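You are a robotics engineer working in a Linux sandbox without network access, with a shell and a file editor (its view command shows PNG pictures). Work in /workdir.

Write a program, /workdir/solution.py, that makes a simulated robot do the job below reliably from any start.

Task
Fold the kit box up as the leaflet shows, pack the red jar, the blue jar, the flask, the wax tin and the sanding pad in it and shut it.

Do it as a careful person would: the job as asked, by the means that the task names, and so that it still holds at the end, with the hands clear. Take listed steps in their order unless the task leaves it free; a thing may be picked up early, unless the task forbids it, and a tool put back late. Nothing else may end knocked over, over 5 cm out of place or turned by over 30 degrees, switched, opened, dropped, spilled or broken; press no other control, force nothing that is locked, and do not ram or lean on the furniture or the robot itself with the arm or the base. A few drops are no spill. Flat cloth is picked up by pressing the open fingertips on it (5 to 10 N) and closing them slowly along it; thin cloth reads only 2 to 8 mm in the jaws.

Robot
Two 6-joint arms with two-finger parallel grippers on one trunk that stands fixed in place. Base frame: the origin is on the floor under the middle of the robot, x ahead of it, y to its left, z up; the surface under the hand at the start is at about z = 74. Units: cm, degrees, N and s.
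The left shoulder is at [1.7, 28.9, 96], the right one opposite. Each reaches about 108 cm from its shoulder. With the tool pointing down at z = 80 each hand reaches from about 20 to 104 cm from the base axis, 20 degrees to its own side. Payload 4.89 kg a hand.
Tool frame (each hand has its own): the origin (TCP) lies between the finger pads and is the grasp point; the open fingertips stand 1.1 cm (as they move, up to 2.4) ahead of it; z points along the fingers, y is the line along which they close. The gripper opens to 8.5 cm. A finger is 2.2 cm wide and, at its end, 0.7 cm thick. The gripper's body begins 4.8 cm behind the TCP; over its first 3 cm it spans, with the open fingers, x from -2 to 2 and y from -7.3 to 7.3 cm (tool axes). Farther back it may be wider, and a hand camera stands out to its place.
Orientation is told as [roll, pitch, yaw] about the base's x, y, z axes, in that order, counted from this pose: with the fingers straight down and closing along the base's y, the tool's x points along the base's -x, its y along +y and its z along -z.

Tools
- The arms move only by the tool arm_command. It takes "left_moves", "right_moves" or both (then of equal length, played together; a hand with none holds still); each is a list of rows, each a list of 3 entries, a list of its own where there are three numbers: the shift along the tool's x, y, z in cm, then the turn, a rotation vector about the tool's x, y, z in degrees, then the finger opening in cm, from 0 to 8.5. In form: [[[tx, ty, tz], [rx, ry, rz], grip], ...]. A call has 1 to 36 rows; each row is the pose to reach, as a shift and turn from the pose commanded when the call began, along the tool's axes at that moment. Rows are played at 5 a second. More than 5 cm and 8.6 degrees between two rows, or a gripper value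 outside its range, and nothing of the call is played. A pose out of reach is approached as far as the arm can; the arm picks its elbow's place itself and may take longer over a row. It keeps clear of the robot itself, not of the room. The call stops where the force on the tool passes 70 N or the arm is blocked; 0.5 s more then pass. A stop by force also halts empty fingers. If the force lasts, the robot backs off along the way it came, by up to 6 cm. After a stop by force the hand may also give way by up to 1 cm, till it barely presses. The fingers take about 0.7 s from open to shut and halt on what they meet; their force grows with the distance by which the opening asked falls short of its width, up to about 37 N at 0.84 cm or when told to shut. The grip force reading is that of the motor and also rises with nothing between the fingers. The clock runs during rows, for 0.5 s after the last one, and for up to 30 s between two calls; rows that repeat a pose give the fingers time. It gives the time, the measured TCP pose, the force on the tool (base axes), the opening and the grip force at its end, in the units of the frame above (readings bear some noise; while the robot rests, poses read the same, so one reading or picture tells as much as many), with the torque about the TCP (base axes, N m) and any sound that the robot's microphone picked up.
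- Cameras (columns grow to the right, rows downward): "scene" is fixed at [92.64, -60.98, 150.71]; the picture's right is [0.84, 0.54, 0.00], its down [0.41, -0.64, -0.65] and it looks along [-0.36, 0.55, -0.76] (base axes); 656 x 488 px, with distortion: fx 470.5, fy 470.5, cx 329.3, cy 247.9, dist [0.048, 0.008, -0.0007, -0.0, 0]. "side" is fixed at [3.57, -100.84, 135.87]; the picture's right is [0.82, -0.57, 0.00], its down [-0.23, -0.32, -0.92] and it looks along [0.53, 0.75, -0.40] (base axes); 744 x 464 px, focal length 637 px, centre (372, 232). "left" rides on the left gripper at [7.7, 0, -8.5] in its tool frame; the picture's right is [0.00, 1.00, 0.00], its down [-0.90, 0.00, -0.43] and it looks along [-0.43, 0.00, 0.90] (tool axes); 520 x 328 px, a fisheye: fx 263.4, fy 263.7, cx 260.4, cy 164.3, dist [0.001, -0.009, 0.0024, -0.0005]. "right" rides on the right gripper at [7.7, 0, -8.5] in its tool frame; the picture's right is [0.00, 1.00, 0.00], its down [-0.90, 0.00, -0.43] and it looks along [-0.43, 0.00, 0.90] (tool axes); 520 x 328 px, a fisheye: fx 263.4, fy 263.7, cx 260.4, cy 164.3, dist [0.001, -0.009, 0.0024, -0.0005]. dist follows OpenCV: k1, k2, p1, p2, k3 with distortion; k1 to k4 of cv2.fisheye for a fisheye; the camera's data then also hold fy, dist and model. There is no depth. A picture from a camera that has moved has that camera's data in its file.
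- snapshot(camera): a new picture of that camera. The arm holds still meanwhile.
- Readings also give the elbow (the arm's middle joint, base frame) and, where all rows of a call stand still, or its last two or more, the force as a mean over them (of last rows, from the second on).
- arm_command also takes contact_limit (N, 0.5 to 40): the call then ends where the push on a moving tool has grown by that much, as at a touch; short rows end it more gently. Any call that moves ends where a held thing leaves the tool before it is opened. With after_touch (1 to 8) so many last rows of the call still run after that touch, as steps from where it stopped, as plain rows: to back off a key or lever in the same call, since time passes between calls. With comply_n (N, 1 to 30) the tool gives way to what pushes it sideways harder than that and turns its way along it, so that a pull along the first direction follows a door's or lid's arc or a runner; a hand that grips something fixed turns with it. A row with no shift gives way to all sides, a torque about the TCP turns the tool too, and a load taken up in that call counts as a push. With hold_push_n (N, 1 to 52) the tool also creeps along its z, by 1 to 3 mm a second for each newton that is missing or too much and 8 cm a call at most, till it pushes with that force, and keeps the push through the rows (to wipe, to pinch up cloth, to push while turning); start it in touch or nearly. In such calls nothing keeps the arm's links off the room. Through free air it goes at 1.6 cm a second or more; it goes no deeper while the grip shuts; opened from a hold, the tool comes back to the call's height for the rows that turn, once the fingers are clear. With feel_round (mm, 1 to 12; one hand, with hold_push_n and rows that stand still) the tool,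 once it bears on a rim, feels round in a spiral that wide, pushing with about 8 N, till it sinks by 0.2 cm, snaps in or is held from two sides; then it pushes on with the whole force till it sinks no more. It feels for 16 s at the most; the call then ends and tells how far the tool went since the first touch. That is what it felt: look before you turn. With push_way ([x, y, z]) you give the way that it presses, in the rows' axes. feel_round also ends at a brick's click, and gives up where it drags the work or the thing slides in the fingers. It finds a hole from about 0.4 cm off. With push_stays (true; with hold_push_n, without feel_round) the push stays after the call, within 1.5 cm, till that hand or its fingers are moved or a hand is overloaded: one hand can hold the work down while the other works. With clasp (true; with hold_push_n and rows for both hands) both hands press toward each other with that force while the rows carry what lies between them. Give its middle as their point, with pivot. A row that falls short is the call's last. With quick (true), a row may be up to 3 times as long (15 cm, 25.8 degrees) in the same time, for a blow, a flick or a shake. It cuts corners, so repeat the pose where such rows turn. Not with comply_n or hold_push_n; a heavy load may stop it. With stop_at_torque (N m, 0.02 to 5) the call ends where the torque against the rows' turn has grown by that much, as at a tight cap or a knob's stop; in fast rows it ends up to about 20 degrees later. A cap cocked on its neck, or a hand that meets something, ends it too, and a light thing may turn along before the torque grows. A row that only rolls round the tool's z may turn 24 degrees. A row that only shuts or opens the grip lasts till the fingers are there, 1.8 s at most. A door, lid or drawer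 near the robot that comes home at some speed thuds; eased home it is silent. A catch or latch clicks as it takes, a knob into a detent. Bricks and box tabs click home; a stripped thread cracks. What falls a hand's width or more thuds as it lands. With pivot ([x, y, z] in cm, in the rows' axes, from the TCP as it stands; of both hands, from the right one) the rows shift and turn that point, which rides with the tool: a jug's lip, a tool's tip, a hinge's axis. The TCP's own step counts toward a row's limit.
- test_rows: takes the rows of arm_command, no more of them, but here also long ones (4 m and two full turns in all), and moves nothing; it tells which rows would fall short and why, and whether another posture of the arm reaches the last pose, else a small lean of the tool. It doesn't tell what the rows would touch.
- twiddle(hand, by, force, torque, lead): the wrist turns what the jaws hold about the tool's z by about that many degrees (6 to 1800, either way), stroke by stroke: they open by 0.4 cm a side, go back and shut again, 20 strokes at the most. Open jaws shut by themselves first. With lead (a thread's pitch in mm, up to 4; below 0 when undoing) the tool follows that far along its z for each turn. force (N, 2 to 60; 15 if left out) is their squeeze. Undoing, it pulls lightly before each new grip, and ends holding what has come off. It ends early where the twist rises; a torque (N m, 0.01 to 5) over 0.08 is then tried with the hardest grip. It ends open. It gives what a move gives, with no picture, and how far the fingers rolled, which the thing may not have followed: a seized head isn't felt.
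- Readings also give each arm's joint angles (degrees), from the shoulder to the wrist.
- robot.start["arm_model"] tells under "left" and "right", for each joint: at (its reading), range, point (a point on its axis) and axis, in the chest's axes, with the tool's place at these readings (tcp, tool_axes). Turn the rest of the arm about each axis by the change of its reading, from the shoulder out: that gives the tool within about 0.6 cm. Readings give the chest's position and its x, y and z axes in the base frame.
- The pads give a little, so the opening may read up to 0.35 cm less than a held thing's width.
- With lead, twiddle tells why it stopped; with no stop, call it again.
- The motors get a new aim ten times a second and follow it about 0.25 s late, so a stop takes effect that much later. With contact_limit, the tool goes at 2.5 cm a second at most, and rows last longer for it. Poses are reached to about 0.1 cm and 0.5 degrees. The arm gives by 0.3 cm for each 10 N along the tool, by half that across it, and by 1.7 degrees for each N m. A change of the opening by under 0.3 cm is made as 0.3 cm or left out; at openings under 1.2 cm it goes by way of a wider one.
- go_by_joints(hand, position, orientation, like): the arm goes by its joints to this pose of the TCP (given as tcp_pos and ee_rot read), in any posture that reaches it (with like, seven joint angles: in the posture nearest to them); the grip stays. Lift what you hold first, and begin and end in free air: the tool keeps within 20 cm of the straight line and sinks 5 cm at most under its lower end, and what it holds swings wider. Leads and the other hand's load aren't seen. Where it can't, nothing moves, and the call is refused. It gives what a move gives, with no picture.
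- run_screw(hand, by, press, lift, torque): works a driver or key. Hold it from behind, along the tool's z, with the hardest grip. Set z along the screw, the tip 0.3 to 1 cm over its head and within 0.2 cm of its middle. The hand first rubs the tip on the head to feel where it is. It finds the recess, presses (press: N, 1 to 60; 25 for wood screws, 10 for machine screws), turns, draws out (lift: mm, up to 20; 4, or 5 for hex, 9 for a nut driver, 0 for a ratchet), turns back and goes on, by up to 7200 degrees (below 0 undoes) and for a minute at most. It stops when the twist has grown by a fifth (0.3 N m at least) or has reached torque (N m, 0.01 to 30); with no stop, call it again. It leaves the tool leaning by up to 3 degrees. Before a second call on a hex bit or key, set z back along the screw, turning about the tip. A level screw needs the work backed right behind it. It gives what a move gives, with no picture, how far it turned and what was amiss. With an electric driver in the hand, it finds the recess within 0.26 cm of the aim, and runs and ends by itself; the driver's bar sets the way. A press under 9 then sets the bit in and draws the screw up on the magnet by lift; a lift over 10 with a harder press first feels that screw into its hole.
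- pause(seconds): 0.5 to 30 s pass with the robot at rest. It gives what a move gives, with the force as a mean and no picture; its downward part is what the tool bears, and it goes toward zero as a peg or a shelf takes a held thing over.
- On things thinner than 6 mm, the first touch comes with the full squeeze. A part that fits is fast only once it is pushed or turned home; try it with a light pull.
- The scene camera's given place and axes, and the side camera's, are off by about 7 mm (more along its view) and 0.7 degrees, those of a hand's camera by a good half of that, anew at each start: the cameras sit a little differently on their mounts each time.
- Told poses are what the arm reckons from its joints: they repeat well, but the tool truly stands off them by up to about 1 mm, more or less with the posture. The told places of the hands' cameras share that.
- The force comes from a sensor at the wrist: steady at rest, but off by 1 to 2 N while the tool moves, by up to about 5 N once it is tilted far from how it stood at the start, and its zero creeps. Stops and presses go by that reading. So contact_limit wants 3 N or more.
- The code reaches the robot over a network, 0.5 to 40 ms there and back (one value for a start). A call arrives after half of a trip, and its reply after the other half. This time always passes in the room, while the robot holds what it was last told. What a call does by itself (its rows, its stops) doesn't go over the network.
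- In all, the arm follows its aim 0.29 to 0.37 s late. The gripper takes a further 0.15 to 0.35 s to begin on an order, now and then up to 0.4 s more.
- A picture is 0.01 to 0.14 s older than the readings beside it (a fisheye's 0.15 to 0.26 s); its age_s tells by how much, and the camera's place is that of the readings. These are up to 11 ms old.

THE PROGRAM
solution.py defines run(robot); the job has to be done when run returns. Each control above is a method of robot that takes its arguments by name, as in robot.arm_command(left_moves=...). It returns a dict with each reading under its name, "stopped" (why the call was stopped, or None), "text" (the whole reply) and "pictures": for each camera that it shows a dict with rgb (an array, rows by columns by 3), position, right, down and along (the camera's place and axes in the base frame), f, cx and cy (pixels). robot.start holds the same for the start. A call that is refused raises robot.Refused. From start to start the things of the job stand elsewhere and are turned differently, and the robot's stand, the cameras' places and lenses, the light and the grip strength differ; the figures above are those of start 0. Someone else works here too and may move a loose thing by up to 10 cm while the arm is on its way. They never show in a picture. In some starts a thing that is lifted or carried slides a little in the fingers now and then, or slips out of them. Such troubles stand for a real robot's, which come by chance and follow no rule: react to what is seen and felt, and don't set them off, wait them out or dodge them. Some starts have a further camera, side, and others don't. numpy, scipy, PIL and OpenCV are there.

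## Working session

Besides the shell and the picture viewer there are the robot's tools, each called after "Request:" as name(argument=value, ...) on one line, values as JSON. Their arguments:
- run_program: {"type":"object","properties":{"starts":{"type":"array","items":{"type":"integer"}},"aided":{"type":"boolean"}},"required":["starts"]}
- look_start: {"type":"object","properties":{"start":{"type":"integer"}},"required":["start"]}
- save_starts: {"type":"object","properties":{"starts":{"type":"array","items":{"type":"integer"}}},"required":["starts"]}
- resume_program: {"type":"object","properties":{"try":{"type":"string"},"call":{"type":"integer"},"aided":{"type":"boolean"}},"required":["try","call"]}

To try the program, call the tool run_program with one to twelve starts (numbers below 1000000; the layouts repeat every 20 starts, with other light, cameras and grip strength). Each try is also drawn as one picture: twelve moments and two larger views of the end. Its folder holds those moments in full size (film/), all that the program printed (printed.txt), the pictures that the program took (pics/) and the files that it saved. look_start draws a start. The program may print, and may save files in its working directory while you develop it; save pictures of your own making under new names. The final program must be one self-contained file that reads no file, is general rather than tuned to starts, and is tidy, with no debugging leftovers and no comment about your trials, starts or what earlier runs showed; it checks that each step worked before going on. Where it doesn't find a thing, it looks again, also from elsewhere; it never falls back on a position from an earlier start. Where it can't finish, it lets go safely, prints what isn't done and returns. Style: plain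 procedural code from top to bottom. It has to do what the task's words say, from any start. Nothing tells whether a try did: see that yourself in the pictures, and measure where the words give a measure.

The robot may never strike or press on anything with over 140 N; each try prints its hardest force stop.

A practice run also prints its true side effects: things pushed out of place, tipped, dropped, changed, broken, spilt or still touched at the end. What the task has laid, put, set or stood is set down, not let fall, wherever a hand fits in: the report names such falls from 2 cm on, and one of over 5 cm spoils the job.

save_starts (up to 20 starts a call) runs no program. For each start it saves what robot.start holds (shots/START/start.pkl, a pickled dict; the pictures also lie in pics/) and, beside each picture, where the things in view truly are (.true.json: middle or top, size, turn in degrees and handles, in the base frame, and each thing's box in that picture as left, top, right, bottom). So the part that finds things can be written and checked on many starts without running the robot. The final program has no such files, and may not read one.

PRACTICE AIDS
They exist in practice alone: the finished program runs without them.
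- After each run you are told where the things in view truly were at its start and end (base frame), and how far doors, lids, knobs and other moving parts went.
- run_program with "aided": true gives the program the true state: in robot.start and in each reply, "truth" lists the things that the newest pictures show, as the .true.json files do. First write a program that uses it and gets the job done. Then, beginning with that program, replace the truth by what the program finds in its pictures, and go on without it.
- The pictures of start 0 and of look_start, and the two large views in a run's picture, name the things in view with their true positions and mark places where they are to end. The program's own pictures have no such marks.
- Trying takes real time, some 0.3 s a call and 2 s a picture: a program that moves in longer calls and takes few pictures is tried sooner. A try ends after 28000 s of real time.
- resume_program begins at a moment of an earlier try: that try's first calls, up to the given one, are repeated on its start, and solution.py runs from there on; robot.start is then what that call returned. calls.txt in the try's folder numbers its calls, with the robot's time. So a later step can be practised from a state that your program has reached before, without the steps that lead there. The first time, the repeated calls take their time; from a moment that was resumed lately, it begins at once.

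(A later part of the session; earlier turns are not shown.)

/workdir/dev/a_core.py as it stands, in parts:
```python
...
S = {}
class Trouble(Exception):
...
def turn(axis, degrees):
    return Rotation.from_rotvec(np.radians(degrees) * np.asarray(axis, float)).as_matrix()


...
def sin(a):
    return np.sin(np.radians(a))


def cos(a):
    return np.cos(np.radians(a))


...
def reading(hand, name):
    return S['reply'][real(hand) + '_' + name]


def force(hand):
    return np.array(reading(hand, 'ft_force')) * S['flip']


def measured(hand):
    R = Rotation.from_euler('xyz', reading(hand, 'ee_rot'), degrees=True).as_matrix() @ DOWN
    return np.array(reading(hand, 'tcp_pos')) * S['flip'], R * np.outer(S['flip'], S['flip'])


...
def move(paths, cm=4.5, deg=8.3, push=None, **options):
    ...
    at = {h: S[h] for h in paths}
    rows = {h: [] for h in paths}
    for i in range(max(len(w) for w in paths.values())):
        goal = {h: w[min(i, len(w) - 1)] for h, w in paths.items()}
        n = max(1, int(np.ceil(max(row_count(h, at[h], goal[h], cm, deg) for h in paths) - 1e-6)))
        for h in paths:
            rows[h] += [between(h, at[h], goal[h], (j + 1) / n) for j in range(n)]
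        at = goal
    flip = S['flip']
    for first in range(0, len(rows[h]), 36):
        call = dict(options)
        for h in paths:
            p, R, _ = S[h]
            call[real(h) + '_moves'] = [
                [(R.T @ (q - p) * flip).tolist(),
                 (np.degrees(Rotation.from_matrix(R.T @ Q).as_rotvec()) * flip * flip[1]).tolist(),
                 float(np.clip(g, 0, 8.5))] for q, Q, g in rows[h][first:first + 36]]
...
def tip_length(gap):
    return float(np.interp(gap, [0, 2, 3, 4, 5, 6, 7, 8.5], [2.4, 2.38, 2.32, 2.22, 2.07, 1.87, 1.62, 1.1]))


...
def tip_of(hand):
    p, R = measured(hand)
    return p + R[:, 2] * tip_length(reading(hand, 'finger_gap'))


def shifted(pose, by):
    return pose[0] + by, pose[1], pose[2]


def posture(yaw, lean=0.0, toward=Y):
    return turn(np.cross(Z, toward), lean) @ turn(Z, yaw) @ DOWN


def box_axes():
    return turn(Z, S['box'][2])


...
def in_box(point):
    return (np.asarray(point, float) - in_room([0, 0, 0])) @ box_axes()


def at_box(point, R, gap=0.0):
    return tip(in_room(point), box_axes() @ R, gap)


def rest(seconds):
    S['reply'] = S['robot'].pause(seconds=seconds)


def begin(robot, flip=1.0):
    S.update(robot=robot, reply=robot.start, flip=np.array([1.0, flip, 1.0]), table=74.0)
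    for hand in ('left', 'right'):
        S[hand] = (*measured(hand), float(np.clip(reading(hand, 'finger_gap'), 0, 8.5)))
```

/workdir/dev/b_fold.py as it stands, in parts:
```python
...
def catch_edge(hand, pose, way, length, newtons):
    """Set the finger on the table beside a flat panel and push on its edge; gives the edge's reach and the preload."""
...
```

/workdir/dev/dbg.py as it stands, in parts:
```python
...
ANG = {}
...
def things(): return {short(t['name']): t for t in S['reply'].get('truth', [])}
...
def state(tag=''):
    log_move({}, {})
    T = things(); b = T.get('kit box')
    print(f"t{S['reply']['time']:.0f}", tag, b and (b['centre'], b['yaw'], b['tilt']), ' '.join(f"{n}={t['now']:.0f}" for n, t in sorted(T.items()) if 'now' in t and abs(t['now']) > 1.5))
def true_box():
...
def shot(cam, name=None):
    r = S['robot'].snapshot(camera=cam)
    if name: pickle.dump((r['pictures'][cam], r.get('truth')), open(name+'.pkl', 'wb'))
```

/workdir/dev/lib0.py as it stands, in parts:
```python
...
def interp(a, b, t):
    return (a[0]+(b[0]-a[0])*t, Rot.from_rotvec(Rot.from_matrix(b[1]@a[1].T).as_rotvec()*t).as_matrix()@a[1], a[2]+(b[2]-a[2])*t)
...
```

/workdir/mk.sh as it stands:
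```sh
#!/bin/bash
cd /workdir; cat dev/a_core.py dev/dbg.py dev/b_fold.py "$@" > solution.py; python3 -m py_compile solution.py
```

```bash
cd /workdir; head -12 runs/017_start15/calls.txt; cat > dev/e9.py <<'E'


def run(robot):
    begin(robot)
    S['box'] = true_box()
    hand='left'
    R=posture(0); length=5.55
    for sx,N in ((-1,18),(1,18)):
        hinge=X*9.65*sx+Y*1.5; out=X*sx
        def pose(reach, height): return at_box(np.add(hinge, out * (reach + 1.1) + Z * height), R)
        move({hand: pose(length+0.9, 9)})
        edge, preload = catch_edge(hand, pose, box_axes() @ -out, length, N)
        name='Lside' if sx<0 else 'Rside'
        for h in (0,0.15,0.3,0.45,0.6,0.6,0.6,0.8,1.0,1.2,1.4,1.4,1.6,1.8,2.0,2.3,2.6):
            a=np.degrees(np.arcsin(h/length))
            S[hand]=S[hand]
            move({hand: pose(edge*cos(a)-preload, h)})
            t=things(); ang=t[name]['now']; p=in_box(tip_of(hand))
            print(f"h {h} t{S['reply']['time']:.1f} tip {p[0]:.2f} {p[2]:.2f} ang {ang} cardz {length*sin(ang):.2f} slip {p[2]-length*sin(ang):.2f} F {force(hand)} rot {reading(hand,'ee_rot')[1]} box {t['kit box']['centre']} {t['kit box']['tilt']}")
            if abs(force(hand)[0])<2: break
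        move({hand: pose(length+0.9, 9)})
    print(force('right'))
E
./mk.sh dev/e9.py
```

```text
1 3.5 s arm_command
2 4.8 s arm_command
3 8.3 s arm_command
4 10.4 s arm_command
5 12.8 s arm_command
6 13.9 s arm_command
7 15.6 s arm_command
8 16.7 s arm_command
9 18.0 s arm_command
10 18.9 s arm_command
11 19.8 s arm_command
12 23.5 s arm_command
```

Request:
resume_program(try="017_start15", call=4, aided=true)

```text
start 15: the program crashed; ended at 39 s after 26 calls; force stops 3, the hardest at 118 N; side effects: none; picture: runs/018_start15/film.png
truly, at the start (base frame, cm): kit box middle [56.6, 5.5, 74.1], turned 8.0 degrees; red jar middle [78.9, -11.1, 75.5], turned -65.0 degrees; kit box inside top [56.6, 5.7, 74.3], turned 8.0 degrees; blue jar middle [43.4, -20.9, 75.5], turned 48.0 degrees; flask middle [54.0, -33.6, 75.1], turned -57.0 degrees; wax tin middle [74.2, 36.6, 75.0], turned 115.0 degrees; sanding pad middle [54.6, 47.4, 75.1], turned -166.0 degrees; kit box inner wall middle [59.0, -11.4, 74.1], turned to -0.0 degrees (shut 90.0, open 0.0); kit box wall top middle [58.6, -8.4, 74.1], turned to -0.0 degrees (shut 90.0, open 0.0); kit box lid middle [53.6, 26.6, 74.1], turned to 0.0 degrees (shut 90.0, open 0.0); kit box left front ear middle [45.9, -6.9, 74.1], turned to -0.0 degrees (shut 90.0, open 0.0); kit box back wall middle [55.1, 16.3, 74.1], turned to -0.0 degrees (shut 90.0, open 0.0); kit box front wall middle [58.2, -5.3, 74.1], turned to -0.0 degrees (shut 90.0, open 0.0); kit box left lid wing middle [42.3, 25.3, 74.1], turned to 0.0 degrees (shut 90.0, open 0.0); kit box left back ear middle [42.8, 14.4, 74.1], turned to 0.0 degrees (shut 90.0, open 0.0); kit box lid flap middle [52.2, 36.5, 74.1],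 turned to 0.0 degrees (shut 90.0, open 0.0)
truly, at the end (base frame, cm): kit box middle [63.6, 6.4, 74.2], turned 10.0 degrees; red jar middle [78.9, -11.1, 75.5], turned -65.0 degrees; kit box inside top [63.5, 6.6, 74.3], turned 10.0 degrees; blue jar middle [43.4, -20.9, 75.5], turned 48.0 degrees; flask middle [54.0, -33.6, 75.1], turned -57.0 degrees; wax tin middle [74.4, 36.8, 75.0], turned 115.0 degrees; sanding pad middle [54.6, 47.4, 75.1], turned -166.0 degrees; kit box front wall middle [65.5, -4.3, 74.2], turned to 0.0 degrees (shut 90.0, open 0.0); kit box wall top middle [66.1, -7.4, 74.2], turned to -0.0 degrees (shut 90.0, open 0.0); kit box right side middle [75.8, 8.6, 74.2], turned to 0.1 degrees (shut 90.0, open 0.0); kit box inner wall middle [66.6, -10.4, 74.2], turned to 0.0 degrees (shut 90.0, open 0.0); kit box right front ear middle [77.7, -1.9, 74.2], turned to 0.2 degrees (shut 90.0, open 0.0); kit box back wall middle [61.6, 17.2, 74.2], turned to -0.0 degrees (shut 90.0, open 0.0); kit box left side middle [51.3, 4.2, 74.2], turned to 0.1 degrees (shut 90.0, open 0.0); kit box left front ear middle [53.3, -6.4, 74.2], turned to 0.0 degrees (shut 90.0, open 0.0); kit box right back ear middle [73.8, 19.2, 74.2], turned to 0.1 degrees (shut 90.0, open 0.0)
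truly, parts that move: kit box inner wall turns from 90 (shut) to 0 (open) degrees: -0 at the start, -0 to -0 on the way, 0 at the end; kit box wall top turns from 90 (shut) to 0 (open) degrees: -0 at the start, -0 to -0 on the way, -0 at the end; kit box lid turns from 90 (shut) to 0 (open) degrees: 0 at the start, 0 to 0 on the way, 0 at the end; kit box left front ear turns from 90 (shut) to 0 (open) degrees: -0 at the start, -0 to -0 on the way, 0 at the end; kit box back wall turns from 90 (shut) to 0 (open) degrees: -0 at the start, -0 to -0 on the way, -0 at the end; kit box front wall turns from 90 (shut) to 0 (open) degrees: -0 at the start, -0 to -0 on the way, 0 at the end; kit box left lid wing turns from 90 (shut) to 0 (open) degrees: 0 at the start, 0 to 0 on the way, 0 at the end; kit box left back ear turns from 90 (shut) to 0 (open) degrees: 0 at the start, 0 to 0 on the way, 0 at the end
1] 0
h 0.3 t22.5 tip -15.88 0.06 ang 0.7 cardz 0.07 slip -0.01 F [-13.6  -0.1  -0.3] rot 0.9 box [56.9, 5.5, 74.1] 0
h 0.45 t23.4 tip -15.88 0.23 ang 2.4 cardz 0.23 slip -0.00 F [-13.2   0.6  -0.9] rot 0.9 box [56.9, 5.5, 74.1] 0
h 0.6 t24.3 tip -15.88 0.36 ang 4.0 cardz 0.39 slip -0.03 F [-13.3   0.6  -0.9] rot 1.0 box [56.9, 5.5, 74.1] 0
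h 0.6 t25.2 tip -15.87 0.37 ang 4.0 cardz 0.39 slip -0.02 F [-13.3   0.5  -0.9] rot 0.9 box [57.0, 5.5, 74.1] 0
h 0.6 t26.1 tip -15.86 0.37 ang 4.0 cardz 0.39 slip -0.02 F [-12.9   0.6  -1.3] rot 0.9 box [57.0, 5.5, 74.1] 0
h 0.8 t27.0 tip -15.81 0.55 ang 5.8 cardz 0.56 slip -0.01 F [-12.9   0.1  -1. ] rot 1.0 box [57.0, 5.5, 74.1] 0
h 1.0 t27.9 tip -15.82 0.79 ang 8.3 cardz 0.80 slip -0.01 F [-11.7   0.1  -1. ] rot 1.0 box [57.0, 5.5, 74.1] 0
h 1.2 t28.8 tip -15.75 0.91 ang 9.6 cardz 0.93 slip -0.02 F [-12.5  -0.4  -1.3] rot 1.0 box [57.0, 5.5, 74.1] 0
h 1.4 t29.6 tip -15.71 1.13 ang 12.0 cardz 1.15 slip -0.02 F [-12.3   0.1  -1.9] rot 0.9 box [57.0, 5.5, 74.1] 0
h 1.4 t30.5 tip -15.70 1.14 ang 12.1 cardz 1.16 slip -0.02 F [-12.7   0.5  -1.5] rot 0.9 box [57.0, 5.5, 74.1] 0
h 1.6 t31.4 tip -15.67 1.40 ang 14.1 cardz 1.35 slip 0.05 F [-12.3   0.3  -0.6] rot 0.9 box [57.0, 5.5, 74.1] 0
h 1.8 t32.5 tip -15.14 1.77 ang 0.2 cardz 0.02 slip 1.75 F [-0.2 -0.6 -0.7] rot 0.1 box [57.0, 5.5, 74.1] 0
   t36 l tip [2.67 1.15 9.05] err [-14.38  -2.37   0.05] F [-0.9 -0.7  0.6] g 0.0 stopped in row 7 (right hand): the force on the tool passed its limit 
   t36 l tip [5.52 0.55 8.37] err [-11.57  -2.5    5.26] F [-0.6 -1.1  0.5] g 0.0 stopped in row 3 (left hand): the force on the tool passed its limit a
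   t38 l tip [5.4  0.69 8.23] err [-11.64  -2.4    7.63] F [-0.5 -1.1 -0.3] g 0.0 stopped in row 2 (left hand): the force on the tool changed by as much
   t39 l tip [11.18  0.78  5.58] err [-6.03 -1.49  2.47] F [-5.8  0.3 -9.6] g 0.0 stopped in row 3 (left hand): the force on the tool passed its limit a
Traceback (most recent call last):
  File "solution.py", line 338, in run
    edge, preload = catch_edge(hand, pose, box_axes() @ -out, length, N)
                    ~~~~~~~~~~^^^^^^^^^^^^^^^^^^^^^^^^^^^^^^^^^^^^^^^^^^
  File "solution.py", line 220, in catch_edge
    raise Trouble('no room')
<run_path>.Trouble: no room
```

```bash
cd /workdir
cat > dev/e9.py <<'E'


def run(robot):
    begin(robot)
    S['box'] = true_box()
    hand='left'
    length=5.55
    for sx,N in ((-1,10),):
        hinge=X*9.65*sx+Y*3.5; out=X*sx
        R=posture(-90,5,out); gap=7.0
        way=R[:,1]*np.sign(R[:,1]@out)
        def pose(reach, height): return at_box(np.add(hinge, out * reach + Z * (height+0.06)) - way*gap/2, R, gap)
        move({hand: pose(length+0.9, 9)})
        edge, preload = catch_edge(hand, pose, box_axes() @ -out, length, N)
        name='Lside' if sx<0 else 'Rside'
        for h in (0.3,0.6,0.9,1.2,1.4,1.6,1.8,2.0,2.3,2.6,3.0):
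            a=np.degrees(np.arcsin(h/length))
            move({hand: pose(edge*cos(a)-preload, h)})
            t=things(); ang=t[name]['now']; p=in_box(tip_of(hand))+way*gap/2
            print(f"h {h} tip {p[0]:.2f} {p[2]:.2f} ang {ang} slip {p[2]-length*sin(ang):.2f} F {force(hand)} g {reading(hand,'finger_gap')} box {t['kit box']['centre']}")
            if abs(force(hand)[0])<2: break
        move({hand: pose(length+0.9, 9)})
    print(force('left'),force('right'))
E
./mk.sh dev/e9.py
```

```text
(no output)
```

Request:
resume_program(try="017_start15", call=4, aided=true)

```text
start 15: the program ran to its end; ended at 26 s after 12 calls; force stops 0; side effects: kitbox is still touched; picture: runs/019_start15/film.png
truly, at the start (base frame, cm): kit box middle [56.6, 5.5, 74.1], turned 8.0 degrees; red jar middle [78.9, -11.1, 75.5], turned -65.0 degrees; kit box inside top [56.6, 5.7, 74.3], turned 8.0 degrees; blue jar middle [43.4, -20.9, 75.5], turned 48.0 degrees; flask middle [54.0, -33.6, 75.1], turned -57.0 degrees; wax tin middle [74.2, 36.6, 75.0], turned 115.0 degrees; sanding pad middle [54.6, 47.4, 75.1], turned -166.0 degrees; kit box inner wall middle [59.0, -11.4, 74.1], turned to -0.0 degrees (shut 90.0, open 0.0); kit box wall top middle [58.6, -8.4, 74.1], turned to -0.0 degrees (shut 90.0, open 0.0); kit box lid middle [53.6, 26.6, 74.1], turned to 0.0 degrees (shut 90.0, open 0.0); kit box left front ear middle [45.9, -6.9, 74.1], turned to -0.0 degrees (shut 90.0, open 0.0); kit box back wall middle [55.1, 16.3, 74.1], turned to -0.0 degrees (shut 90.0, open 0.0); kit box front wall middle [58.2, -5.3, 74.1], turned to -0.0 degrees (shut 90.0, open 0.0); kit box left lid wing middle [42.3, 25.3, 74.1], turned to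 0.0 degrees (shut 90.0, open 0.0); kit box left back ear middle [42.8, 14.4, 74.1], turned to 0.0 degrees (shut 90.0, open 0.0); kit box lid flap middle [52.2, 36.5, 74.1], turned to 0.0 degrees (shut 90.0, open 0.0)
truly, at the end (base frame, cm): kit box middle [56.7, 5.5, 74.1], turned 8.0 degrees; red jar middle [78.9, -11.1, 75.5], turned -65.0 degrees; kit box inside top [56.7, 5.7, 74.3], turned 8.0 degrees; blue jar middle [43.4, -20.9, 75.5], turned 48.0 degrees; flask middle [54.0, -33.6, 75.1], turned -57.0 degrees; wax tin middle [74.2, 36.6, 75.0], turned 115.0 degrees; sanding pad middle [54.6, 47.4, 75.1], turned -166.0 degrees; kit box front wall middle [58.2, -5.3, 74.2], turned to 0.0 degrees (shut 90.0, open 0.0); kit box wall top middle [58.7, -8.4, 74.2], turned to -0.0 degrees (shut 90.0, open 0.0); kit box left side middle [44.4, 3.8, 74.2], turned to 0.2 degrees (shut 90.0, open 0.0); kit box left back ear middle [42.9, 14.5, 74.2], turned to 0.0 degrees (shut 90.0, open 0.0); kit box inner wall middle [59.1, -11.4, 74.2], turned to -0.0 degrees (shut 90.0, open 0.0); kit box right side middle [69.0, 7.2, 74.2], turned to 0.0 degrees (shut 90.0, open 0.0); kit box left front ear middle [45.9, -6.8, 74.2], turned to 0.0 degrees (shut 90.0, open 0.0); kit box right front ear middle [70.5, -3.4, 74.2], turned to 0.0 degrees (shut 90.0, open 0.0); kit box back wall middle [55.2, 16.3, 74.1], turned to 0.0 degrees (shut 90.0, open 0.0)
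truly, parts that move: kit box inner wall turns from 90 (shut) to 0 (open) degrees: -0 at the start, -0 to -0 on the way, -0 at the end; kit box wall top turns from 90 (shut) to 0 (open) degrees: -0 at the start, -0 to -0 on the way, -0 at the end; kit box lid turns from 90 (shut) to 0 (open) degrees: 0 at the start, 0 to 0 on the way, 0 at the end; kit box left front ear turns from 90 (shut) to 0 (open) degrees: -0 at the start, -0 to -0 on the way, 0 at the end; kit box back wall turns from 90 (shut) to 0 (open) degrees: -0 at the start, -0 to -0 on the way, 0 at the end; kit box front wall turns from 90 (shut) to 0 (open) degrees: -0 at the start, -0 to -0 on the way, 0 at the end; kit box left lid wing turns from 90 (shut) to 0 (open) degrees: 0 at the start, 0 to 0 on the way, 0 at the end; kit box left back ear turns from 90 (shut) to 0 (open) degrees: 0 at the start, 0 to 0 on the way, 0 at the end
t20   catch 5.35 push 0.9 [-0.4 -0.9  1.2] z 0.32 ([56.7, 5.5, 74.1], 8.0, 0) 
t20   catch 4.99 push 9.1 [-8.5 -2.5  2.1] z 0.31 ([56.7, 5.5, 74.1], 8.0, 0) 
h 0.3 tip -14.91 0.33 ang 3.6 slip -0.02 F [-7.9 -2.8 -1.1] g 7.12 box [56.7, 5.5, 74.1]
h 0.6 tip -14.90 0.59 ang 6.0 slip 0.01 F [-6.1 -1.4 -1.5] g 7.12 box [56.7, 5.5, 74.1]
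h 0.9 tip -14.85 0.97 ang 10.0 slip 0.01 F [-6.5 -2.  -1.8] g 7.12 box [56.7, 5.5, 74.1]
h 1.2 tip -14.81 1.19 ang 12.3 slip 0.01 F [-5.7 -1.8 -2.2] g 7.08 box [56.7, 5.5, 74.1]
h 1.4 tip -14.53 1.53 ang 0.2 slip 1.52 F [ 0.1 -0.3 -0.2] g 7.04 box [56.7, 5.5, 74.1]
[ 0.3  0.  -0.4] [-10.   -4.8  49.8]
```

```bash
cd /workdir
cat >> dev/dbg.py <<'E'
def _boxes(gap):
    g = gap/2; L = tip_length(gap); out = []
    for s in (-1, 1):
        out += [((0, s*(g+0.45), L-1.9), (1.1, 0.5, 1.9)), ((0, s*(0.7*g+2.3), -3), (1.4, 1.5, 1.2))]
    out += [((0, 0, -6.3), (1.9, 5.8+0.35*g, 1.7)), ((0, 0, -13.5), (3.3, 3.3, 5.5)), ((7.65, 0, -9.35), (1.65, 2.2, 1.9)), ((-4.1, 0, -9.7), (1.1, 2, 2.3)), ((0, 0, -24.5), (4.5, 4.5, 5.5))]
    return np.array([o[0] for o in out], float), np.array([o[1] for o in out], float)
_G = np.array([[i, j, k] for i in (-1, -.5, 0, .5, 1) for j in (-1, -.5, 0, .5, 1) for k in (-1, -.5, 0, .5, 1) if max(abs(i), abs(j), abs(k)) == 1])
def hand_gap(a, b):
    best = 99
    if np.linalg.norm(a[0]-b[0]) > 45: return best
    for u, v in ((a, b), (b, a)):
        c, h = _boxes(u[2]); P = (c[:, None]+h[:, None]*_G).reshape(-1, 3)@u[1].T+u[0]
        c, h = _boxes(v[2]); Q = (P-v[0])@v[1]
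        d = np.abs(Q[:, None]-c)-h
        best = min(best, (np.linalg.norm(np.maximum(d, 0), axis=2)+np.minimum(d.max(2), 0)).min())
    return best
def check_rows(rows):
    n = len(next(iter(rows.values())))
    still = {h: (*measured(h), S[h][2]) for h in ('left', 'right')}
    d = [hand_gap(*[rows[h][i] if h in rows else still[h] for h in ('left', 'right')]) for i in range(0, n)]
    if min(d) < 1.0: print(f"   !! hands {min(d):.1f} apart at t{S['reply']['time']:.0f} row {np.argmin(d)}/{n}")
    if min(d) < -0.8: raise Trouble('hands would collide')
def expect(name, lo, hi=999):
    if not lo <= ANG[name] <= hi: raise Trouble(f'{name} is {ANG[name]}')
E
sed -i "s/^    flip = S\['flip'\]$/    check_rows(rows)\n    flip = S['flip']/" dev/a_core.py
cat > dev/b_fold.py <<'E'


HALF = 0.15


def lower(hand, pose, height=6.0):
    """Go above a pose, then down to it, feeling for anything in the way."""
    move({hand: shifted(pose, Z * height)})
    if move({hand: pose}, cm=1.0, contact_limit=12):
        move({hand: shifted(pose, Z * height)})
        return False
    return True


def hold(hand, point, R, newtons=45):
    if not lower(hand, at_box(np.add(point, [0, 0, 1.3]), R), 7.0):
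        raise Trouble('the way down to the card is blocked')
    move({hand: [S[hand]] * 7}, hold_push_n=newtons, push=-Z, push_stays=True)
    if force(hand)[2] < 0.5 * newtons:
        raise Trouble('the box could not be held down')


def raise_hand(hand, height=10):
    move({hand: shifted(S[hand], Z * max(0.0, S['table'] + height - tip_of(hand)[2]))})


def edge_point(length, angle, preload=0.0, overlap=1.25):
    out, up = np.array([cos(angle), sin(angle)]), np.array([sin(angle), -cos(angle)])
    if angle > 90:
        return (length - overlap) * out + HALF * up + [0, HALF]
    inward = np.interp(angle, [20, 50, 80], [preload, 0.7 * preload, 0])
    below = np.interp(angle, [0, 50, 85], [0.1, 0.1, overlap])
    return length * out + HALF * up + [-inward, HALF - below]


def catch_edge(hand, pose, way, length, newtons):
    """Set the finger on the table beside a flat panel and push on its edge; gives the edge's reach and the preload."""
    if not lower(hand, pose(length + 0.9, 0.6), 2.5):
        raise Trouble('no room')
    move({hand: pose(length + 0.8, -0.1)}, cm=0.5)
    zero = force(hand) @ way
    reach = length - newtons / 23
    for attempt in range(5):
        move({hand: pose(reach, -0.1)}, cm=0.5)
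        push = zero - force(hand) @ way
        state(f'  catch {reach:.2f} push {push:.1f} {force(hand)}')
        if push > 0.8 * newtons:
            return reach + push / 23, push / 23
        reach -= (newtons - push) / 20
    raise Trouble('the edge of a panel was not felt')


def pad_poses(hinge, out, yaw, gap):
    R = posture(yaw, 6, out)
    outward = R[:, 1] * np.sign(R[:, 1] @ out)
    return lambda reach, height: at_box(hinge + out * reach + Z * height - outward * gap / 2, R, gap)


def fold_flat(hand, hinge, out, length, yaw, final, newtons=15, seconds=5, gap=5.0, curl=0.0, overlap=1.25, back=None):
    pose = pad_poses(hinge, out, yaw, gap)
    move({hand: pose(length + 0.9, 9)})
    edge, preload = catch_edge(hand, pose, box_axes() @ -out, length, newtons)
    pose = pad_poses(hinge + out * (edge - length), out, yaw, gap)
    arc = np.linspace(0, final, int(final * length / 30) + 1)[1:]
    arc = [pose(*edge_point(length - curl * min(a / 25, 1), a, preload, overlap)) for a in arc]
    move({hand: arc})
    rest(seconds)
    state(f'over {final} F {force(hand)}')
    back = [pose(*edge_point(length, a, 0, overlap) + [0.3, 0.2]) for a in np.linspace(final, back or 0.52 * final, 8)[1:]]
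    move({hand: back + [shifted(back[-1], Z * 4)]})
    state('  set')


def finger_reach(direction, R):
    d = np.abs(direction @ R)
    return max(1.1 * d[0] + 0.7 * d[1], 0.7 * d[0] + 1.2 * d[1])


def fold_ear(hand, sx, sy, R, final):
    hinge = np.array([9.7 * sx, 7.82 * sy, 2.0])
    out, inward = Y * sy, -X * sx

    def pose(angle, lift=0.0):
        face = out * sin(angle) - inward * cos(angle)
        along = out * cos(angle) + inward * sin(angle)
        return at_box(hinge + along * 3.9 + face * (HALF + finger_reach(face, R)) + Z * lift, R)

    move({hand: pose(-50, 7)})
    if not lower(hand, pose(-50), 4.5):
        raise Trouble('ear')
    move({hand: [pose(a) for a in np.linspace(-35, final, 17)]})
    rest(4)
    state(f'ear {sx} {sy} over {final} F {force(hand)}')
    move({hand: [pose(a) for a in np.linspace(final, 65, 6)[1:]] + [pose(65, 7)]})
    state('  set')


def roll_point(wall, angle, along):
    """Where a finger meets the inner wall, with the front wall and the roll at these angles."""
    top = min(angle, 90)
    bend = np.array([0, 0.67 * sin(top), 5.52 + 0.67 * cos(top)])
    point = bend + along * np.array([0, sin(angle), cos(angle)]) + HALF * np.array([0, -cos(angle), sin(angle)])
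    return turn(X, 90 - wall) @ point + [0, -8.16, HALF]


def roll_pose(wall, angle, along=3.0):
    lean = np.interp(angle, [70, 90, 180], [40, 25, 0])
    R = posture(0, lean, -Y)
    gap = (roll_point(90, max(angle, 70), along)[1] + 8.31) / cos(lean)
    return at_box(roll_point(wall, angle, along) - R[:, 1] * gap / 2, R, gap)


def roll_front(hand):
    move({hand: shifted(roll_pose(20, 20), box_axes() @ -Y * 3)})
    for wall, a in ((33, 36), (42, 62), (60, 68), (75, 70), (90, 70)):
        move({hand: roll_pose(wall, a)}, cm=0.6)
        state(f'fork {wall} {a} F {force(hand)}')
    shot('scene')
    for a in (80, 90, 105, 120, 135, 150, 165, 180):
        move({hand: roll_pose(90, a)}, cm=0.3, deg=2)
        state(f'roll {a} F {force("right")} gap {reading("right", "finger_gap")} {reading("right", "finger_force")}')
        if np.linalg.norm(force(hand)) > 40: raise Trouble('jam')
    shot('scene')
    move({'right': (*S['right'][:2], 0.0)})
    state(f'squeeze F {force("right")} gap {reading("right", "finger_gap")} {reading("right", "finger_force")}')
    move({'right': (*S['right'][:2], 4.0)})
    state(f'open F {force("right")}')
    shot('scene')
E
cat > dev/e6.py <<'E'


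def run(robot):
    begin(robot)
    S['box'] = true_box()
    state('start')
    move({'left': at_box([-10, 14, 14], posture(-90), 5), 'right': at_box([0, -8, 14], posture(0, 28, -Y))})
    hold('right', [0, -3, 0], posture(0, 28, -Y), 50)
    for sx in (-1, 1):
        S['box'] = true_box()
        fold_flat('left', X * 9.65 * sx + Y * 3.5, X * sx, 5.55, -90, 160)
        expect('Lside' if sx < 0 else 'Rside', 70)
        move({'left': at_box([sx * 10, 9, 10], posture(-90), 5)})
        if sx < 0: move({'left': at_box([10, 9, 10], posture(-90), 5)})
    for sx in (1, -1):
        S['box'] = true_box()
        fold_ear('left', sx, 1, posture(-90), 155)
    state('back ears')
    move({'right': shifted(S['right'], Z * 10)})
    move({'right': at_box([0, -16, 12], posture(0)), 'left': at_box([0, 12, 10], posture(0, 28, Y))})
    S['box'] = true_box()
    move({'left': at_box([0, 4.0, 9], posture(0, 28, Y))})
    hold('left', [0, 4.0, 0], posture(0, 28, Y))
    for sx in (1, -1):
        S['box'] = true_box()
        fold_ear('right', sx, -1, posture(0), 152)
    state('front ears')
    S['box'] = true_box()
    fold_flat('right', -Y * 8.16, -Y, 11.35, 0, 92, newtons=8, seconds=3, curl=0.3, overlap=1.8, back=35)
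    expect('front', 15)
    S['box'] = true_box()
    roll_front('right')
E
./mk.sh dev/e6.py
```

```text
(no output)
```

Request:
run_program(starts=[15], aided=true)

```text
start 15: the program crashed; ended at 157 s after 64 calls; force stops 0; side effects: kitbox is still touched; picture: runs/020_start15/film.png
truly, at the start (base frame, cm): kit box middle [56.6, 5.5, 74.1], turned 8.0 degrees; red jar middle [78.9, -11.1, 75.5], turned -65.0 degrees; kit box inside top [56.6, 5.7, 74.3], turned 8.0 degrees; blue jar middle [43.4, -20.9, 75.5], turned 48.0 degrees; flask middle [54.0, -33.6, 75.1], turned -57.0 degrees; wax tin middle [74.2, 36.6, 75.0], turned 115.0 degrees; sanding pad middle [54.6, 47.4, 75.1], turned -166.0 degrees; kit box inner wall middle [59.0, -11.4, 74.1], turned to -0.0 degrees (shut 90.0, open 0.0); kit box wall top middle [58.6, -8.4, 74.1], turned to -0.0 degrees (shut 90.0, open 0.0); kit box lid middle [53.6, 26.6, 74.1], turned to 0.0 degrees (shut 90.0, open 0.0); kit box left front ear middle [45.9, -6.9, 74.1], turned to -0.0 degrees (shut 90.0, open 0.0); kit box back wall middle [55.1, 16.3, 74.1], turned to -0.0 degrees (shut 90.0, open 0.0); kit box front wall middle [58.2, -5.3, 74.1], turned to -0.0 degrees (shut 90.0, open 0.0); kit box left lid wing middle [42.3, 25.3, 74.1], turned to 0.0 degrees (shut 90.0, open 0.0); kit box left back ear middle [42.8, 14.4, 74.1], turned to 0.0 degrees (shut 90.0, open 0.0); kit box lid flap middle [52.2, 36.5, 74.1], turned to 0.0 degrees (shut 90.0, open 0.0)
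truly, at the end (base frame, cm): kit box middle [57.0, 5.6, 74.1], turned 7.0 degrees; red jar middle [78.9, -11.1, 75.5], turned -65.0 degrees; kit box inside top [57.0, 5.7, 74.3], turned 7.0 degrees; blue jar middle [43.4, -20.9, 75.5], turned 48.0 degrees; flask middle [54.0, -33.6, 75.1], turned -57.0 degrees; wax tin middle [74.2, 36.6, 75.0], turned 115.0 degrees; sanding pad middle [54.6, 47.4, 75.1], turned -166.0 degrees; kit box back wall middle [55.8, 16.4, 74.1], turned to 0.0 degrees (shut 90.0, open 0.0); kit box right back ear middle [63.2, 14.3, 77.3], turned to 86.8 degrees (shut 90.0, open 0.0); kit box left back ear middle [49.2, 12.6, 77.2], turned to 87.1 degrees (shut 90.0, open 0.0); kit box right side middle [67.0, 6.7, 76.9], turned to 82.5 degrees (shut 90.0, open 0.0); kit box left side middle [47.2, 4.4, 76.9], turned to 84.4 degrees (shut 90.0, open 0.0); kit box inner wall middle [59.0, -11.4, 74.4], turned to -1.5 degrees (shut 90.0, open 0.0); kit box wall top middle [58.7, -8.4, 74.3], turned to 1.2 degrees (shut 90.0, open 0.0); kit box front wall middle [58.3, -5.3, 74.2], turned to 1.9 degrees (shut 90.0, open 0.0); kit box left front ear middle [51.0, -3.2, 77.2], turned to 86.0 degrees (shut 90.0, open 0.0)
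truly, parts that move: kit box inner wall turns from 90 (shut) to 0 (open) degrees: -0 at the start, -1.5 to -0 on the way, -1.5 at the end; kit box wall top turns from 90 (shut) to 0 (open) degrees: -0 at the start, -0 to 1.2 on the way, 1.2 at the end; kit box lid turns from 90 (shut) to 0 (open) degrees: 0 at the start, 0 to 0 on the way, -0 at the end; kit box left front ear turns from 90 (shut) to 0 (open) degrees: -0 at the start, -57.6 to 149.1 on the way, 86 at the end; kit box back wall turns from 90 (shut) to 0 (open) degrees: -0 at the start, -0 to -0 on the way, 0 at the end; kit box front wall turns from 90 (shut) to 0 (open) degrees: -0 at the start, -0 to 1.9 on the way, 1.9 at the end; kit box left lid wing turns from 90 (shut) to 0 (open) degrees: 0 at the start, 0 to 0 on the way, 0 at the end; kit box left back ear turns from 90 (shut) to 0 (open) degrees: 0 at the start, -57.6 to 151 on the way, 87.1 at the end
([56.9, 5.5, 74.1], 7.0, 0) 
   !! hands 0.9 apart at t19 row 28/29
t31 over 160 F [-3.1 -2.   7.6] ([57.0, 5.5, 74.1], 7.0, 0) Lbe=-58 Lfe=-58 Lside=155
t33   set ([57.0, 5.5, 74.1], 7.0, 0) Lbe=-29 Lfe=-29 Lside=89
t42   catch 4.90 push 11.7 [11.9  0.8 -0.4] ([57.0, 5.5, 74.1], 7.0, 0) Lfe=-29 Lside=89
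t43   catch 4.73 push 14.7 [15.1 -0.4 -0.2] ([57.0, 5.5, 74.1], 7.0, 0) Lfe=-29 Lside=89
   !! hands 0.9 apart at t43 row 28/29
t55 over 160 F [2.2 0.7 9.1] ([57.0, 5.6, 74.1], 7.0, 0) Lfe=-29 Lside=89 Rbe=-50 Rfe=-50 Rside=153
t57   set ([57.0, 5.6, 74.1], 7.0, 0) Lfe=-29 Lside=89 Rbe=-23 Rfe=-23 Rside=88
t72 ear 1 1 over 155 F [-0.5  0.3  0.1] ([57.0, 5.6, 74.1], 7.0, 0) Lfe=-29 Lside=89 Rbe=150 Rfe=-23 Rside=82
t74   set ([57.0, 5.6, 74.1], 7.0, 0) Lfe=-29 Lside=89 Rbe=87 Rfe=-23 Rside=80
t88 ear -1 1 over 155 F [0.8 0.7 0.1] ([57.0, 5.6, 74.1], 7.0, 0) Lbe=151 Lfe=-29 Lside=82 Rfe=-23 Rside=80
t90   set ([57.0, 5.6, 74.1], 7.0, 0) Lbe=87 Lfe=-29 Lside=82 Rfe=-23 Rside=80
t90 back ears ([57.0, 5.6, 74.1], 7.0, 0) Lbe=87 Lfe=-29 Lside=82 Rfe=-23 Rside=80
   t91 r tip [-0.37 -2.83  8.16] err [-0.42  0.08 -0.65] F [ 0.1 -1.3  1. ] g 0.0 
t118 ear 1 -1 over 152 F [-0.3 -1.2  0.6] ([57.0, 5.5, 74.1], 7.0, 0) Lbe=87 Lside=82 Rbe=87 Rfe=150 Rside=84
t121   set ([57.0, 5.5, 74.1], 7.0, 0) Lbe=87 Lside=82 Rbe=87 Rfe=86 Rside=82
t135 ear -1 -1 over 152 F [ 1.  -0.5  0.6] ([57.0, 5.5, 74.1], 7.0, 0) Lbe=87 Lfe=149 Lside=85 Rbe=87 Rfe=86 Rside=82
t137   set ([57.0, 5.5, 74.1], 7.0, 0) Lbe=87 Lfe=86 Lside=84 Rbe=87 Rside=82
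t137 front ears ([57.0, 5.5, 74.1], 7.0, 0) Lbe=87 Lfe=86 Lside=84 Rbe=87 Rside=82
t144   catch 11.00 push 9.5 [  1.7 -11.5   3.8] ([57.0, 5.5, 74.1], 7.0, 0) Lbe=87 Lside=84 Rbe=87 Rfe=86 Rside=82
t155 over 92 F [ 0.6 -1.4  0.1] ([57.0, 5.6, 74.1], 7.0, 0) Lbe=87 Lfe=86 Lside=84 Rbe=87 Rfe=86 Rside=82 front=2
t157   set ([57.0, 5.6, 74.1], 7.0, 0) Lbe=87 Lfe=86 Lside=84 Rbe=87 Rside=82 front=2
Traceback (most recent call last):
  File "solution.py", line 364, in run
    expect('front', 15)
    ~~~~~~^^^^^^^^^^^^^
  File "solution.py", line 206, in expect
    if not lo <= ANG[name] <= hi: raise Trouble(f'{name} is {ANG[name]}')
                                  ^^^^^^^^^^^^^^^^^^^^^^^^^^^^^^^^^^^^^^^
<run_path>.Trouble: front is 1.9
```

```bash
cd /workdir; head -24 runs/020_start15/printed.txt | cut -c1-170
```

```text
t0 start ([56.6, 5.5, 74.1], 8.0, 0) 
t17   catch 4.90 push 10.0 [-10.6  -1.9   5.2] ([56.7, 5.5, 74.1], 8.0, 0) 
t18   catch 4.65 push 11.3 [-11.9  -1.5   5. ] ([56.8, 5.5, 74.1], 8.0, 0) 
t19   catch 4.46 push 13.4 [-14.   -1.8   5.4] ([56.9, 5.5, 74.1], 7.0, 0) 
   !! hands 0.9 apart at t19 row 28/29
t31 over 160 F [-3.1 -2.   7.6] ([57.0, 5.5, 74.1], 7.0, 0) Lbe=-58 Lfe=-58 Lside=155
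t33   set ([57.0, 5.5, 74.1], 7.0, 0) Lbe=-29 Lfe=-29 Lside=89
t42   catch 4.90 push 11.7 [11.9  0.8 -0.4] ([57.0, 5.5, 74.1], 7.0, 0) Lfe=-29 Lside=89
t43   catch 4.73 push 14.7 [15.1 -0.4 -0.2] ([57.0, 5.5, 74.1], 7.0, 0) Lfe=-29 Lside=89
   !! hands 0.9 apart at t43 row 28/29
t55 over 160 F [2.2 0.7 9.1] ([57.0, 5.6, 74.1], 7.0, 0) Lfe=-29 Lside=89 Rbe=-50 Rfe=-50 Rside=153
t57   set ([57.0, 5.6, 74.1], 7.0, 0) Lfe=-29 Lside=89 Rbe=-23 Rfe=-23 Rside=88
t72 ear 1 1 over 155 F [-0.5  0.3  0.1] ([57.0, 5.6, 74.1], 7.0, 0) Lfe=-29 Lside=89 Rbe=150 Rfe=-23 Rside=82
t74   set ([57.0, 5.6, 74.1], 7.0, 0) Lfe=-29 Lside=89 Rbe=87 Rfe=-23 Rside=80
t88 ear -1 1 over 155 F [0.8 0.7 0.1] ([57.0, 5.6, 74.1], 7.0, 0) Lbe=151 Lfe=-29 Lside=82 Rfe=-23 Rside=80
t90   set ([57.0, 5.6, 74.1], 7.0, 0) Lbe=87 Lfe=-29 Lside=82 Rfe=-23 Rside=80
t90 back ears ([57.0, 5.6, 74.1], 7.0, 0) Lbe=87 Lfe=-29 Lside=82 Rfe=-23 Rside=80
   t91 r tip [-0.37 -2.83  8.16] err [-0.42  0.08 -0.65] F [ 0.1 -1.3  1. ] g 0.0 
t118 ear 1 -1 over 152 F [-0.3 -1.2  0.6] ([57.0, 5.5, 74.1], 7.0, 0) Lbe=87 Lside=82 Rbe=87 Rfe=150 Rside=84
t121   set ([57.0, 5.5, 74.1], 7.0, 0) Lbe=87 Lside=82 Rbe=87 Rfe=86 Rside=82
t135 ear -1 -1 over 152 F [ 1.  -0.5  0.6] ([57.0, 5.5, 74.1], 7.0, 0) Lbe=87 Lfe=149 Lside=85 Rbe=87 Rfe=86 Rside=82
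t137   set ([57.0, 5.5, 74.1], 7.0, 0) Lbe=87 Lfe=86 Lside=84 Rbe=87 Rside=82
t137 front ears ([57.0, 5.5, 74.1], 7.0, 0) Lbe=87 Lfe=86 Lside=84 Rbe=87 Rside=82
t144   catch 11.00 push 9.5 [  1.7 -11.5   3.8] ([57.0, 5.5, 74.1], 7.0, 0) Lbe=87 Lside=84 Rbe=87 Rfe=86 Rside=82
```

```bash
cd /workdir; awk '$2>133 && $2<146' runs/020_start15/calls.txt; cat > dev/e9.py <<'E'


def run(robot):
    begin(robot)
    S['box'] = true_box()
    hand='right'
    length=11.35
    for N in (8,14):
        pose = pad_poses(-Y*8.16, -Y, 0, 5.0)
        move({hand: pose(length+0.9, 4)})
        edge, preload = catch_edge(hand, pose, box_axes() @ Y, length, N)
        for h in (0.2,0.5,0.8,1.1,1.5,2.0,2.5,3.0,3.5,4.0,4.6):
            a=np.degrees(np.arcsin(h/length))
            move({hand: pose(edge*cos(a)-preload-0.3*min(a/25,1), h)})
            t=things(); p=in_box(tip_of(hand))+[0,-2.49,-0.26]
            f,tp,i=[t[n]['now'] for n in ('front','top','inner')]
            z=5.52*sin(f)+0.67*sin(f+tp)+5.15*sin(f+tp+i); y=5.52*cos(f)+0.67*cos(f+tp)+5.15*cos(f+tp+i)
            print(f"h {h} tip {p[1]:.2f} {p[2]:.2f} ang {f} {tp} {i} card {-8.16-y:.2f} {z:.2f} F {force(hand)} g {reading(hand,'finger_gap')}")
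            if z<0.5*p[2]-0.2: break
        move({hand: pose(length+0.9, h)})
E
./mk.sh dev/e9.py
```

```text
55 135.1 s pause
56 137.2 s arm_command
57 138.5 s arm_command
58 139.6 s arm_command
59 141.3 s arm_command
60 142.4 s arm_command
61 143.7 s arm_command
```

Request:
resume_program(try="020_start15", call=57, aided=true)

```text
start 15: the program ran to its end; ended at 172 s after 34 calls; force stops 0; side effects: kitbox is still touched; picture: runs/021_start15/film.png
truly, at the start (base frame, cm): kit box middle [56.6, 5.5, 74.1], turned 8.0 degrees; red jar middle [78.9, -11.1, 75.5], turned -65.0 degrees; kit box inside top [56.6, 5.7, 74.3], turned 8.0 degrees; blue jar middle [43.4, -20.9, 75.5], turned 48.0 degrees; flask middle [54.0, -33.6, 75.1], turned -57.0 degrees; wax tin middle [74.2, 36.6, 75.0], turned 115.0 degrees; sanding pad middle [54.6, 47.4, 75.1], turned -166.0 degrees; kit box inner wall middle [59.0, -11.4, 74.1], turned to -0.0 degrees (shut 90.0, open 0.0); kit box wall top middle [58.6, -8.4, 74.1], turned to -0.0 degrees (shut 90.0, open 0.0); kit box lid middle [53.6, 26.6, 74.1], turned to 0.0 degrees (shut 90.0, open 0.0); kit box left front ear middle [45.9, -6.9, 74.1], turned to -0.0 degrees (shut 90.0, open 0.0); kit box back wall middle [55.1, 16.3, 74.1], turned to -0.0 degrees (shut 90.0, open 0.0); kit box front wall middle [58.2, -5.3, 74.1], turned to -0.0 degrees (shut 90.0, open 0.0); kit box left lid wing middle [42.3, 25.3, 74.1], turned to 0.0 degrees (shut 90.0, open 0.0); kit box left back ear middle [42.8, 14.4, 74.1], turned to 0.0 degrees (shut 90.0, open 0.0); kit box lid flap middle [52.2, 36.5, 74.1], turned to 0.0 degrees (shut 90.0, open 0.0)
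truly, at the end (base frame, cm): kit box middle [57.0, 5.7, 74.1], turned 7.0 degrees; red jar middle [78.9, -11.1, 75.5], turned -65.0 degrees; kit box inside top [57.0, 5.8, 74.3], turned 7.0 degrees; blue jar middle [43.4, -20.9, 75.5], turned 48.0 degrees; flask middle [54.0, -33.6, 75.1], turned -57.0 degrees; wax tin middle [74.2, 36.6, 75.0], turned 115.0 degrees; sanding pad middle [54.6, 47.4, 75.1], turned -166.0 degrees; kit box back wall middle [55.8, 16.5, 74.2], turned to 0.0 degrees (shut 90.0, open 0.0); kit box inner wall middle [59.0, -11.3, 74.4], turned to -0.9 degrees (shut 90.0, open 0.0); kit box right back ear middle [63.2, 14.4, 77.3], turned to 86.8 degrees (shut 90.0, open 0.0); kit box left back ear middle [49.2, 12.8, 77.2], turned to 87.1 degrees (shut 90.0, open 0.0); kit box wall top middle [58.7, -8.2, 74.2], turned to 3.9 degrees (shut 90.0, open 0.0); kit box front wall middle [58.3, -5.2, 74.2], turned to 0.2 degrees (shut 90.0, open 0.0); kit box right side middle [67.0, 6.8, 76.9], turned to 82.5 degrees (shut 90.0, open 0.0); kit box left side middle [47.2, 4.5, 76.9], turned to 84.4 degrees (shut 90.0, open 0.0); kit box left front ear middle [51.0, -3.1, 77.2], turned to 86.0 degrees (shut 90.0, open 0.0)
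truly, parts that move: kit box inner wall turns from 90 (shut) to 0 (open) degrees: -0 at the start, -0.9 to 14.6 on the way, -0.9 at the end; kit box wall top turns from 90 (shut) to 0 (open) degrees: -0 at the start, -0.1 to 21 on the way, 3.9 at the end; kit box lid turns from 90 (shut) to 0 (open) degrees: 0 at the start, 0 to 0 on the way, -0 at the end; kit box left front ear turns from 90 (shut) to 0 (open) degrees: -0 at the start, -57.6 to 149.1 on the way, 86 at the end; kit box back wall turns from 90 (shut) to 0 (open) degrees: -0 at the start, -0 to -0 on the way, 0 at the end; kit box front wall turns from 90 (shut) to 0 (open) degrees: -0 at the start, -0 to 10.7 on the way, 0.2 at the end; kit box left lid wing turns from 90 (shut) to 0 (open) degrees: 0 at the start, 0 to 0 on the way, 0 at the end; kit box left back ear turns from 90 (shut) to 0 (open) degrees: 0 at the start, -57.6 to 151 on the way, 87.1 at the end
t145   catch 11.00 push 10.8 [  3.9 -10.6   3.9] ([57.0, 5.5, 74.1], 7.0, 0) Lbe=87 Lside=84 Rbe=87 Rfe=86 Rside=82
h 0.2 tip -19.51 0.16 ang 0.2 0.4 0.3 card -19.50 0.11 F [  2.4 -12.1   0.8] g 5.12
h 0.5 tip -19.51 0.51 ang 0.6 1.8 1.8 card -19.49 0.46 F [  4.3 -10.8   0.9] g 5.08
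h 0.8 tip -19.47 0.72 ang 0.6 2.9 2.9 card -19.47 0.67 F [  2.1 -11.7   1.1] g 5.08
h 1.1 tip -19.42 1.05 ang 0.9 4.2 4.1 card -19.43 0.97 F [  2.7 -11.5   1.3] g 5.08
h 1.5 tip -19.33 1.52 ang 2.0 5.7 5.5 card -19.35 1.46 F [  1.1 -11.1   1.6] g 5.08
h 2.0 tip -19.20 2.05 ang 3.1 7.2 6.9 card -19.25 1.94 F [  0.6 -10.5   1.4] g 5.08
h 2.5 tip -19.11 2.53 ang 4.6 8.2 7.8 card -19.14 2.40 F [ 1.7 -9.6  2.1] g 5.08
h 3.0 tip -18.91 3.00 ang 5.2 10.4 10.0 card -18.95 2.91 F [  1.9 -10.3   1.9] g 5.08
h 3.5 tip -18.71 3.57 ang 7.9 10.8 10.2 card -18.77 3.46 F [ 1.4 -9.1  1.6] g 5.04
h 4.0 tip -18.45 4.13 ang 9.0 12.8 12.1 card -18.51 3.98 F [ 2.1 -8.5  2.3] g 5.08
h 4.6 tip -18.15 4.69 ang 10.7 14.4 13.5 card -18.22 4.52 F [ 2.6 -7.9  2.7] g 5.04
t161   catch 10.74 push 14.6 [  2.8 -14.6   3.4] ([57.0, 5.6, 74.1], 7.0, 0) Lbe=87 Lside=84 Rbe=87 Rfe=86 Rside=82
h 0.2 tip -19.44 0.16 ang 1.3 -0.1 0.0 card -19.50 0.25 F [  2.3 -15.1   0.3] g 5.12
h 0.5 tip -19.40 0.48 ang 1.9 1.1 0.9 card -19.48 0.57 F [  2.2 -15.1   0.8] g 5.12
h 0.8 tip -19.36 0.79 ang 1.9 2.8 2.5 card -19.45 0.88 F [  3.1 -14.9   1.6] g 5.12
h 1.1 tip -19.31 1.14 ang 1.9 4.5 4.3 card -19.40 1.21 F [  3.3 -14.2   1.4] g 5.12
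h 1.5 tip -19.23 1.54 ang 1.9 6.6 6.4 card -19.32 1.61 F [  2.3 -13.7   1.5] g 5.12
h 2.0 tip -19.06 2.08 ang 1.9 9.4 9.2 card -19.16 2.12 F [  3.1 -13.5   2.3] g 5.12
h 2.5 tip -18.94 2.57 ang 3.3 10.6 10.2 card -19.02 2.58 F [  2.3 -11.1   2.3] g 5.08
h 3.0 tip -18.69 3.09 ang 3.7 13.2 12.8 card -18.78 3.10 F [  2.9 -11.8   3. ] g 5.08
h 3.5 tip -18.49 3.65 ang 6.2 13.9 13.3 card -18.58 3.66 F [  2.5 -10.2   3. ] g 5.08
h 4.0 tip -18.29 4.10 ang 7.6 15.2 14.3 card -18.36 4.10 F [  2.3 -10.    3. ] g 5.08
h 4.6 tip -17.91 4.69 ang 8.0 21.0 14.6 card -17.94 4.64 F [ 2.8 -7.8  2.9] g 5.04
```

```bash
cd /workdir
python3 - <<'E'
s=open('dev/b_fold.py').read()
a=s.index('def roll_point')
s=s[:a]+'''def tap_side(hand, sx, R):
    def pose(x, z):
        return at_box([sx * (x + finger_reach(X, R)), -3.5, z], R)

    move({hand: pose(12.2, 9)})
    lower(hand, pose(12.2, 3.5), 3)
    move({hand: [pose(9.4, 3.5)] * 8 + [pose(12.2, 3.5), pose(12.2, 9)]}, cm=1.0)
    state(f'tap {sx}')


def front_up(hand):
    hinge = np.array([0, -8.16, 0])
    pose = pad_poses(hinge, -Y, 0, 5.0)
    move({hand: pose(12.2, 9)})
    edge, preload = catch_edge(hand, pose, box_axes() @ Y, 11.35, 11)
    pose = pad_poses(hinge - Y * (edge - 11.35), -Y, 0, 5.0)
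    path = []
    for wall, top, inner in ((1, 3, 3), (2, 7, 7), (5, 13, 12), (6, 25, 13), (8, 40, 12), (12, 55, 11), (20, 57, 11), (30, 58, 11), (43, 60, 10), (56, 61, 10)):
        bend = 5.52 * np.array([cos(wall), sin(wall)]) + 0.67 * np.array([cos(wall + top), sin(wall + top)])
        path.append(pose(*bend + edge_point(5.15, wall + top + inner, preload, 1.6)))
    move({hand: path}, cm=0.6)
    rest(3)
    state(f'front over F {force(hand)}')
    move({hand: [shifted(path[-1], box_axes() @ [0, -4, 0.5]), shifted(path[-1], box_axes() @ [0, -7, 4])]}, cm=1.5)
    state('  set')


'''+s[a:]
open('dev/b_fold.py','w').write(s)
E
cat > dev/e8.py <<'E'


def run(robot):
    begin(robot)
    S['box'] = true_box()
    tap_side('right', -1, posture(0))
    move({'right': at_box([0, -12, 10], posture(0))})
    tap_side('right', 1, posture(0))
    front_up('right')
    expect('front', 15)
    S['box'] = true_box()
    move({'right': shifted(S['right'], box_axes() @ [0, -6, 0])})
    roll_front('right')
E
./mk.sh dev/e8.py
```

```text
(no output)
```

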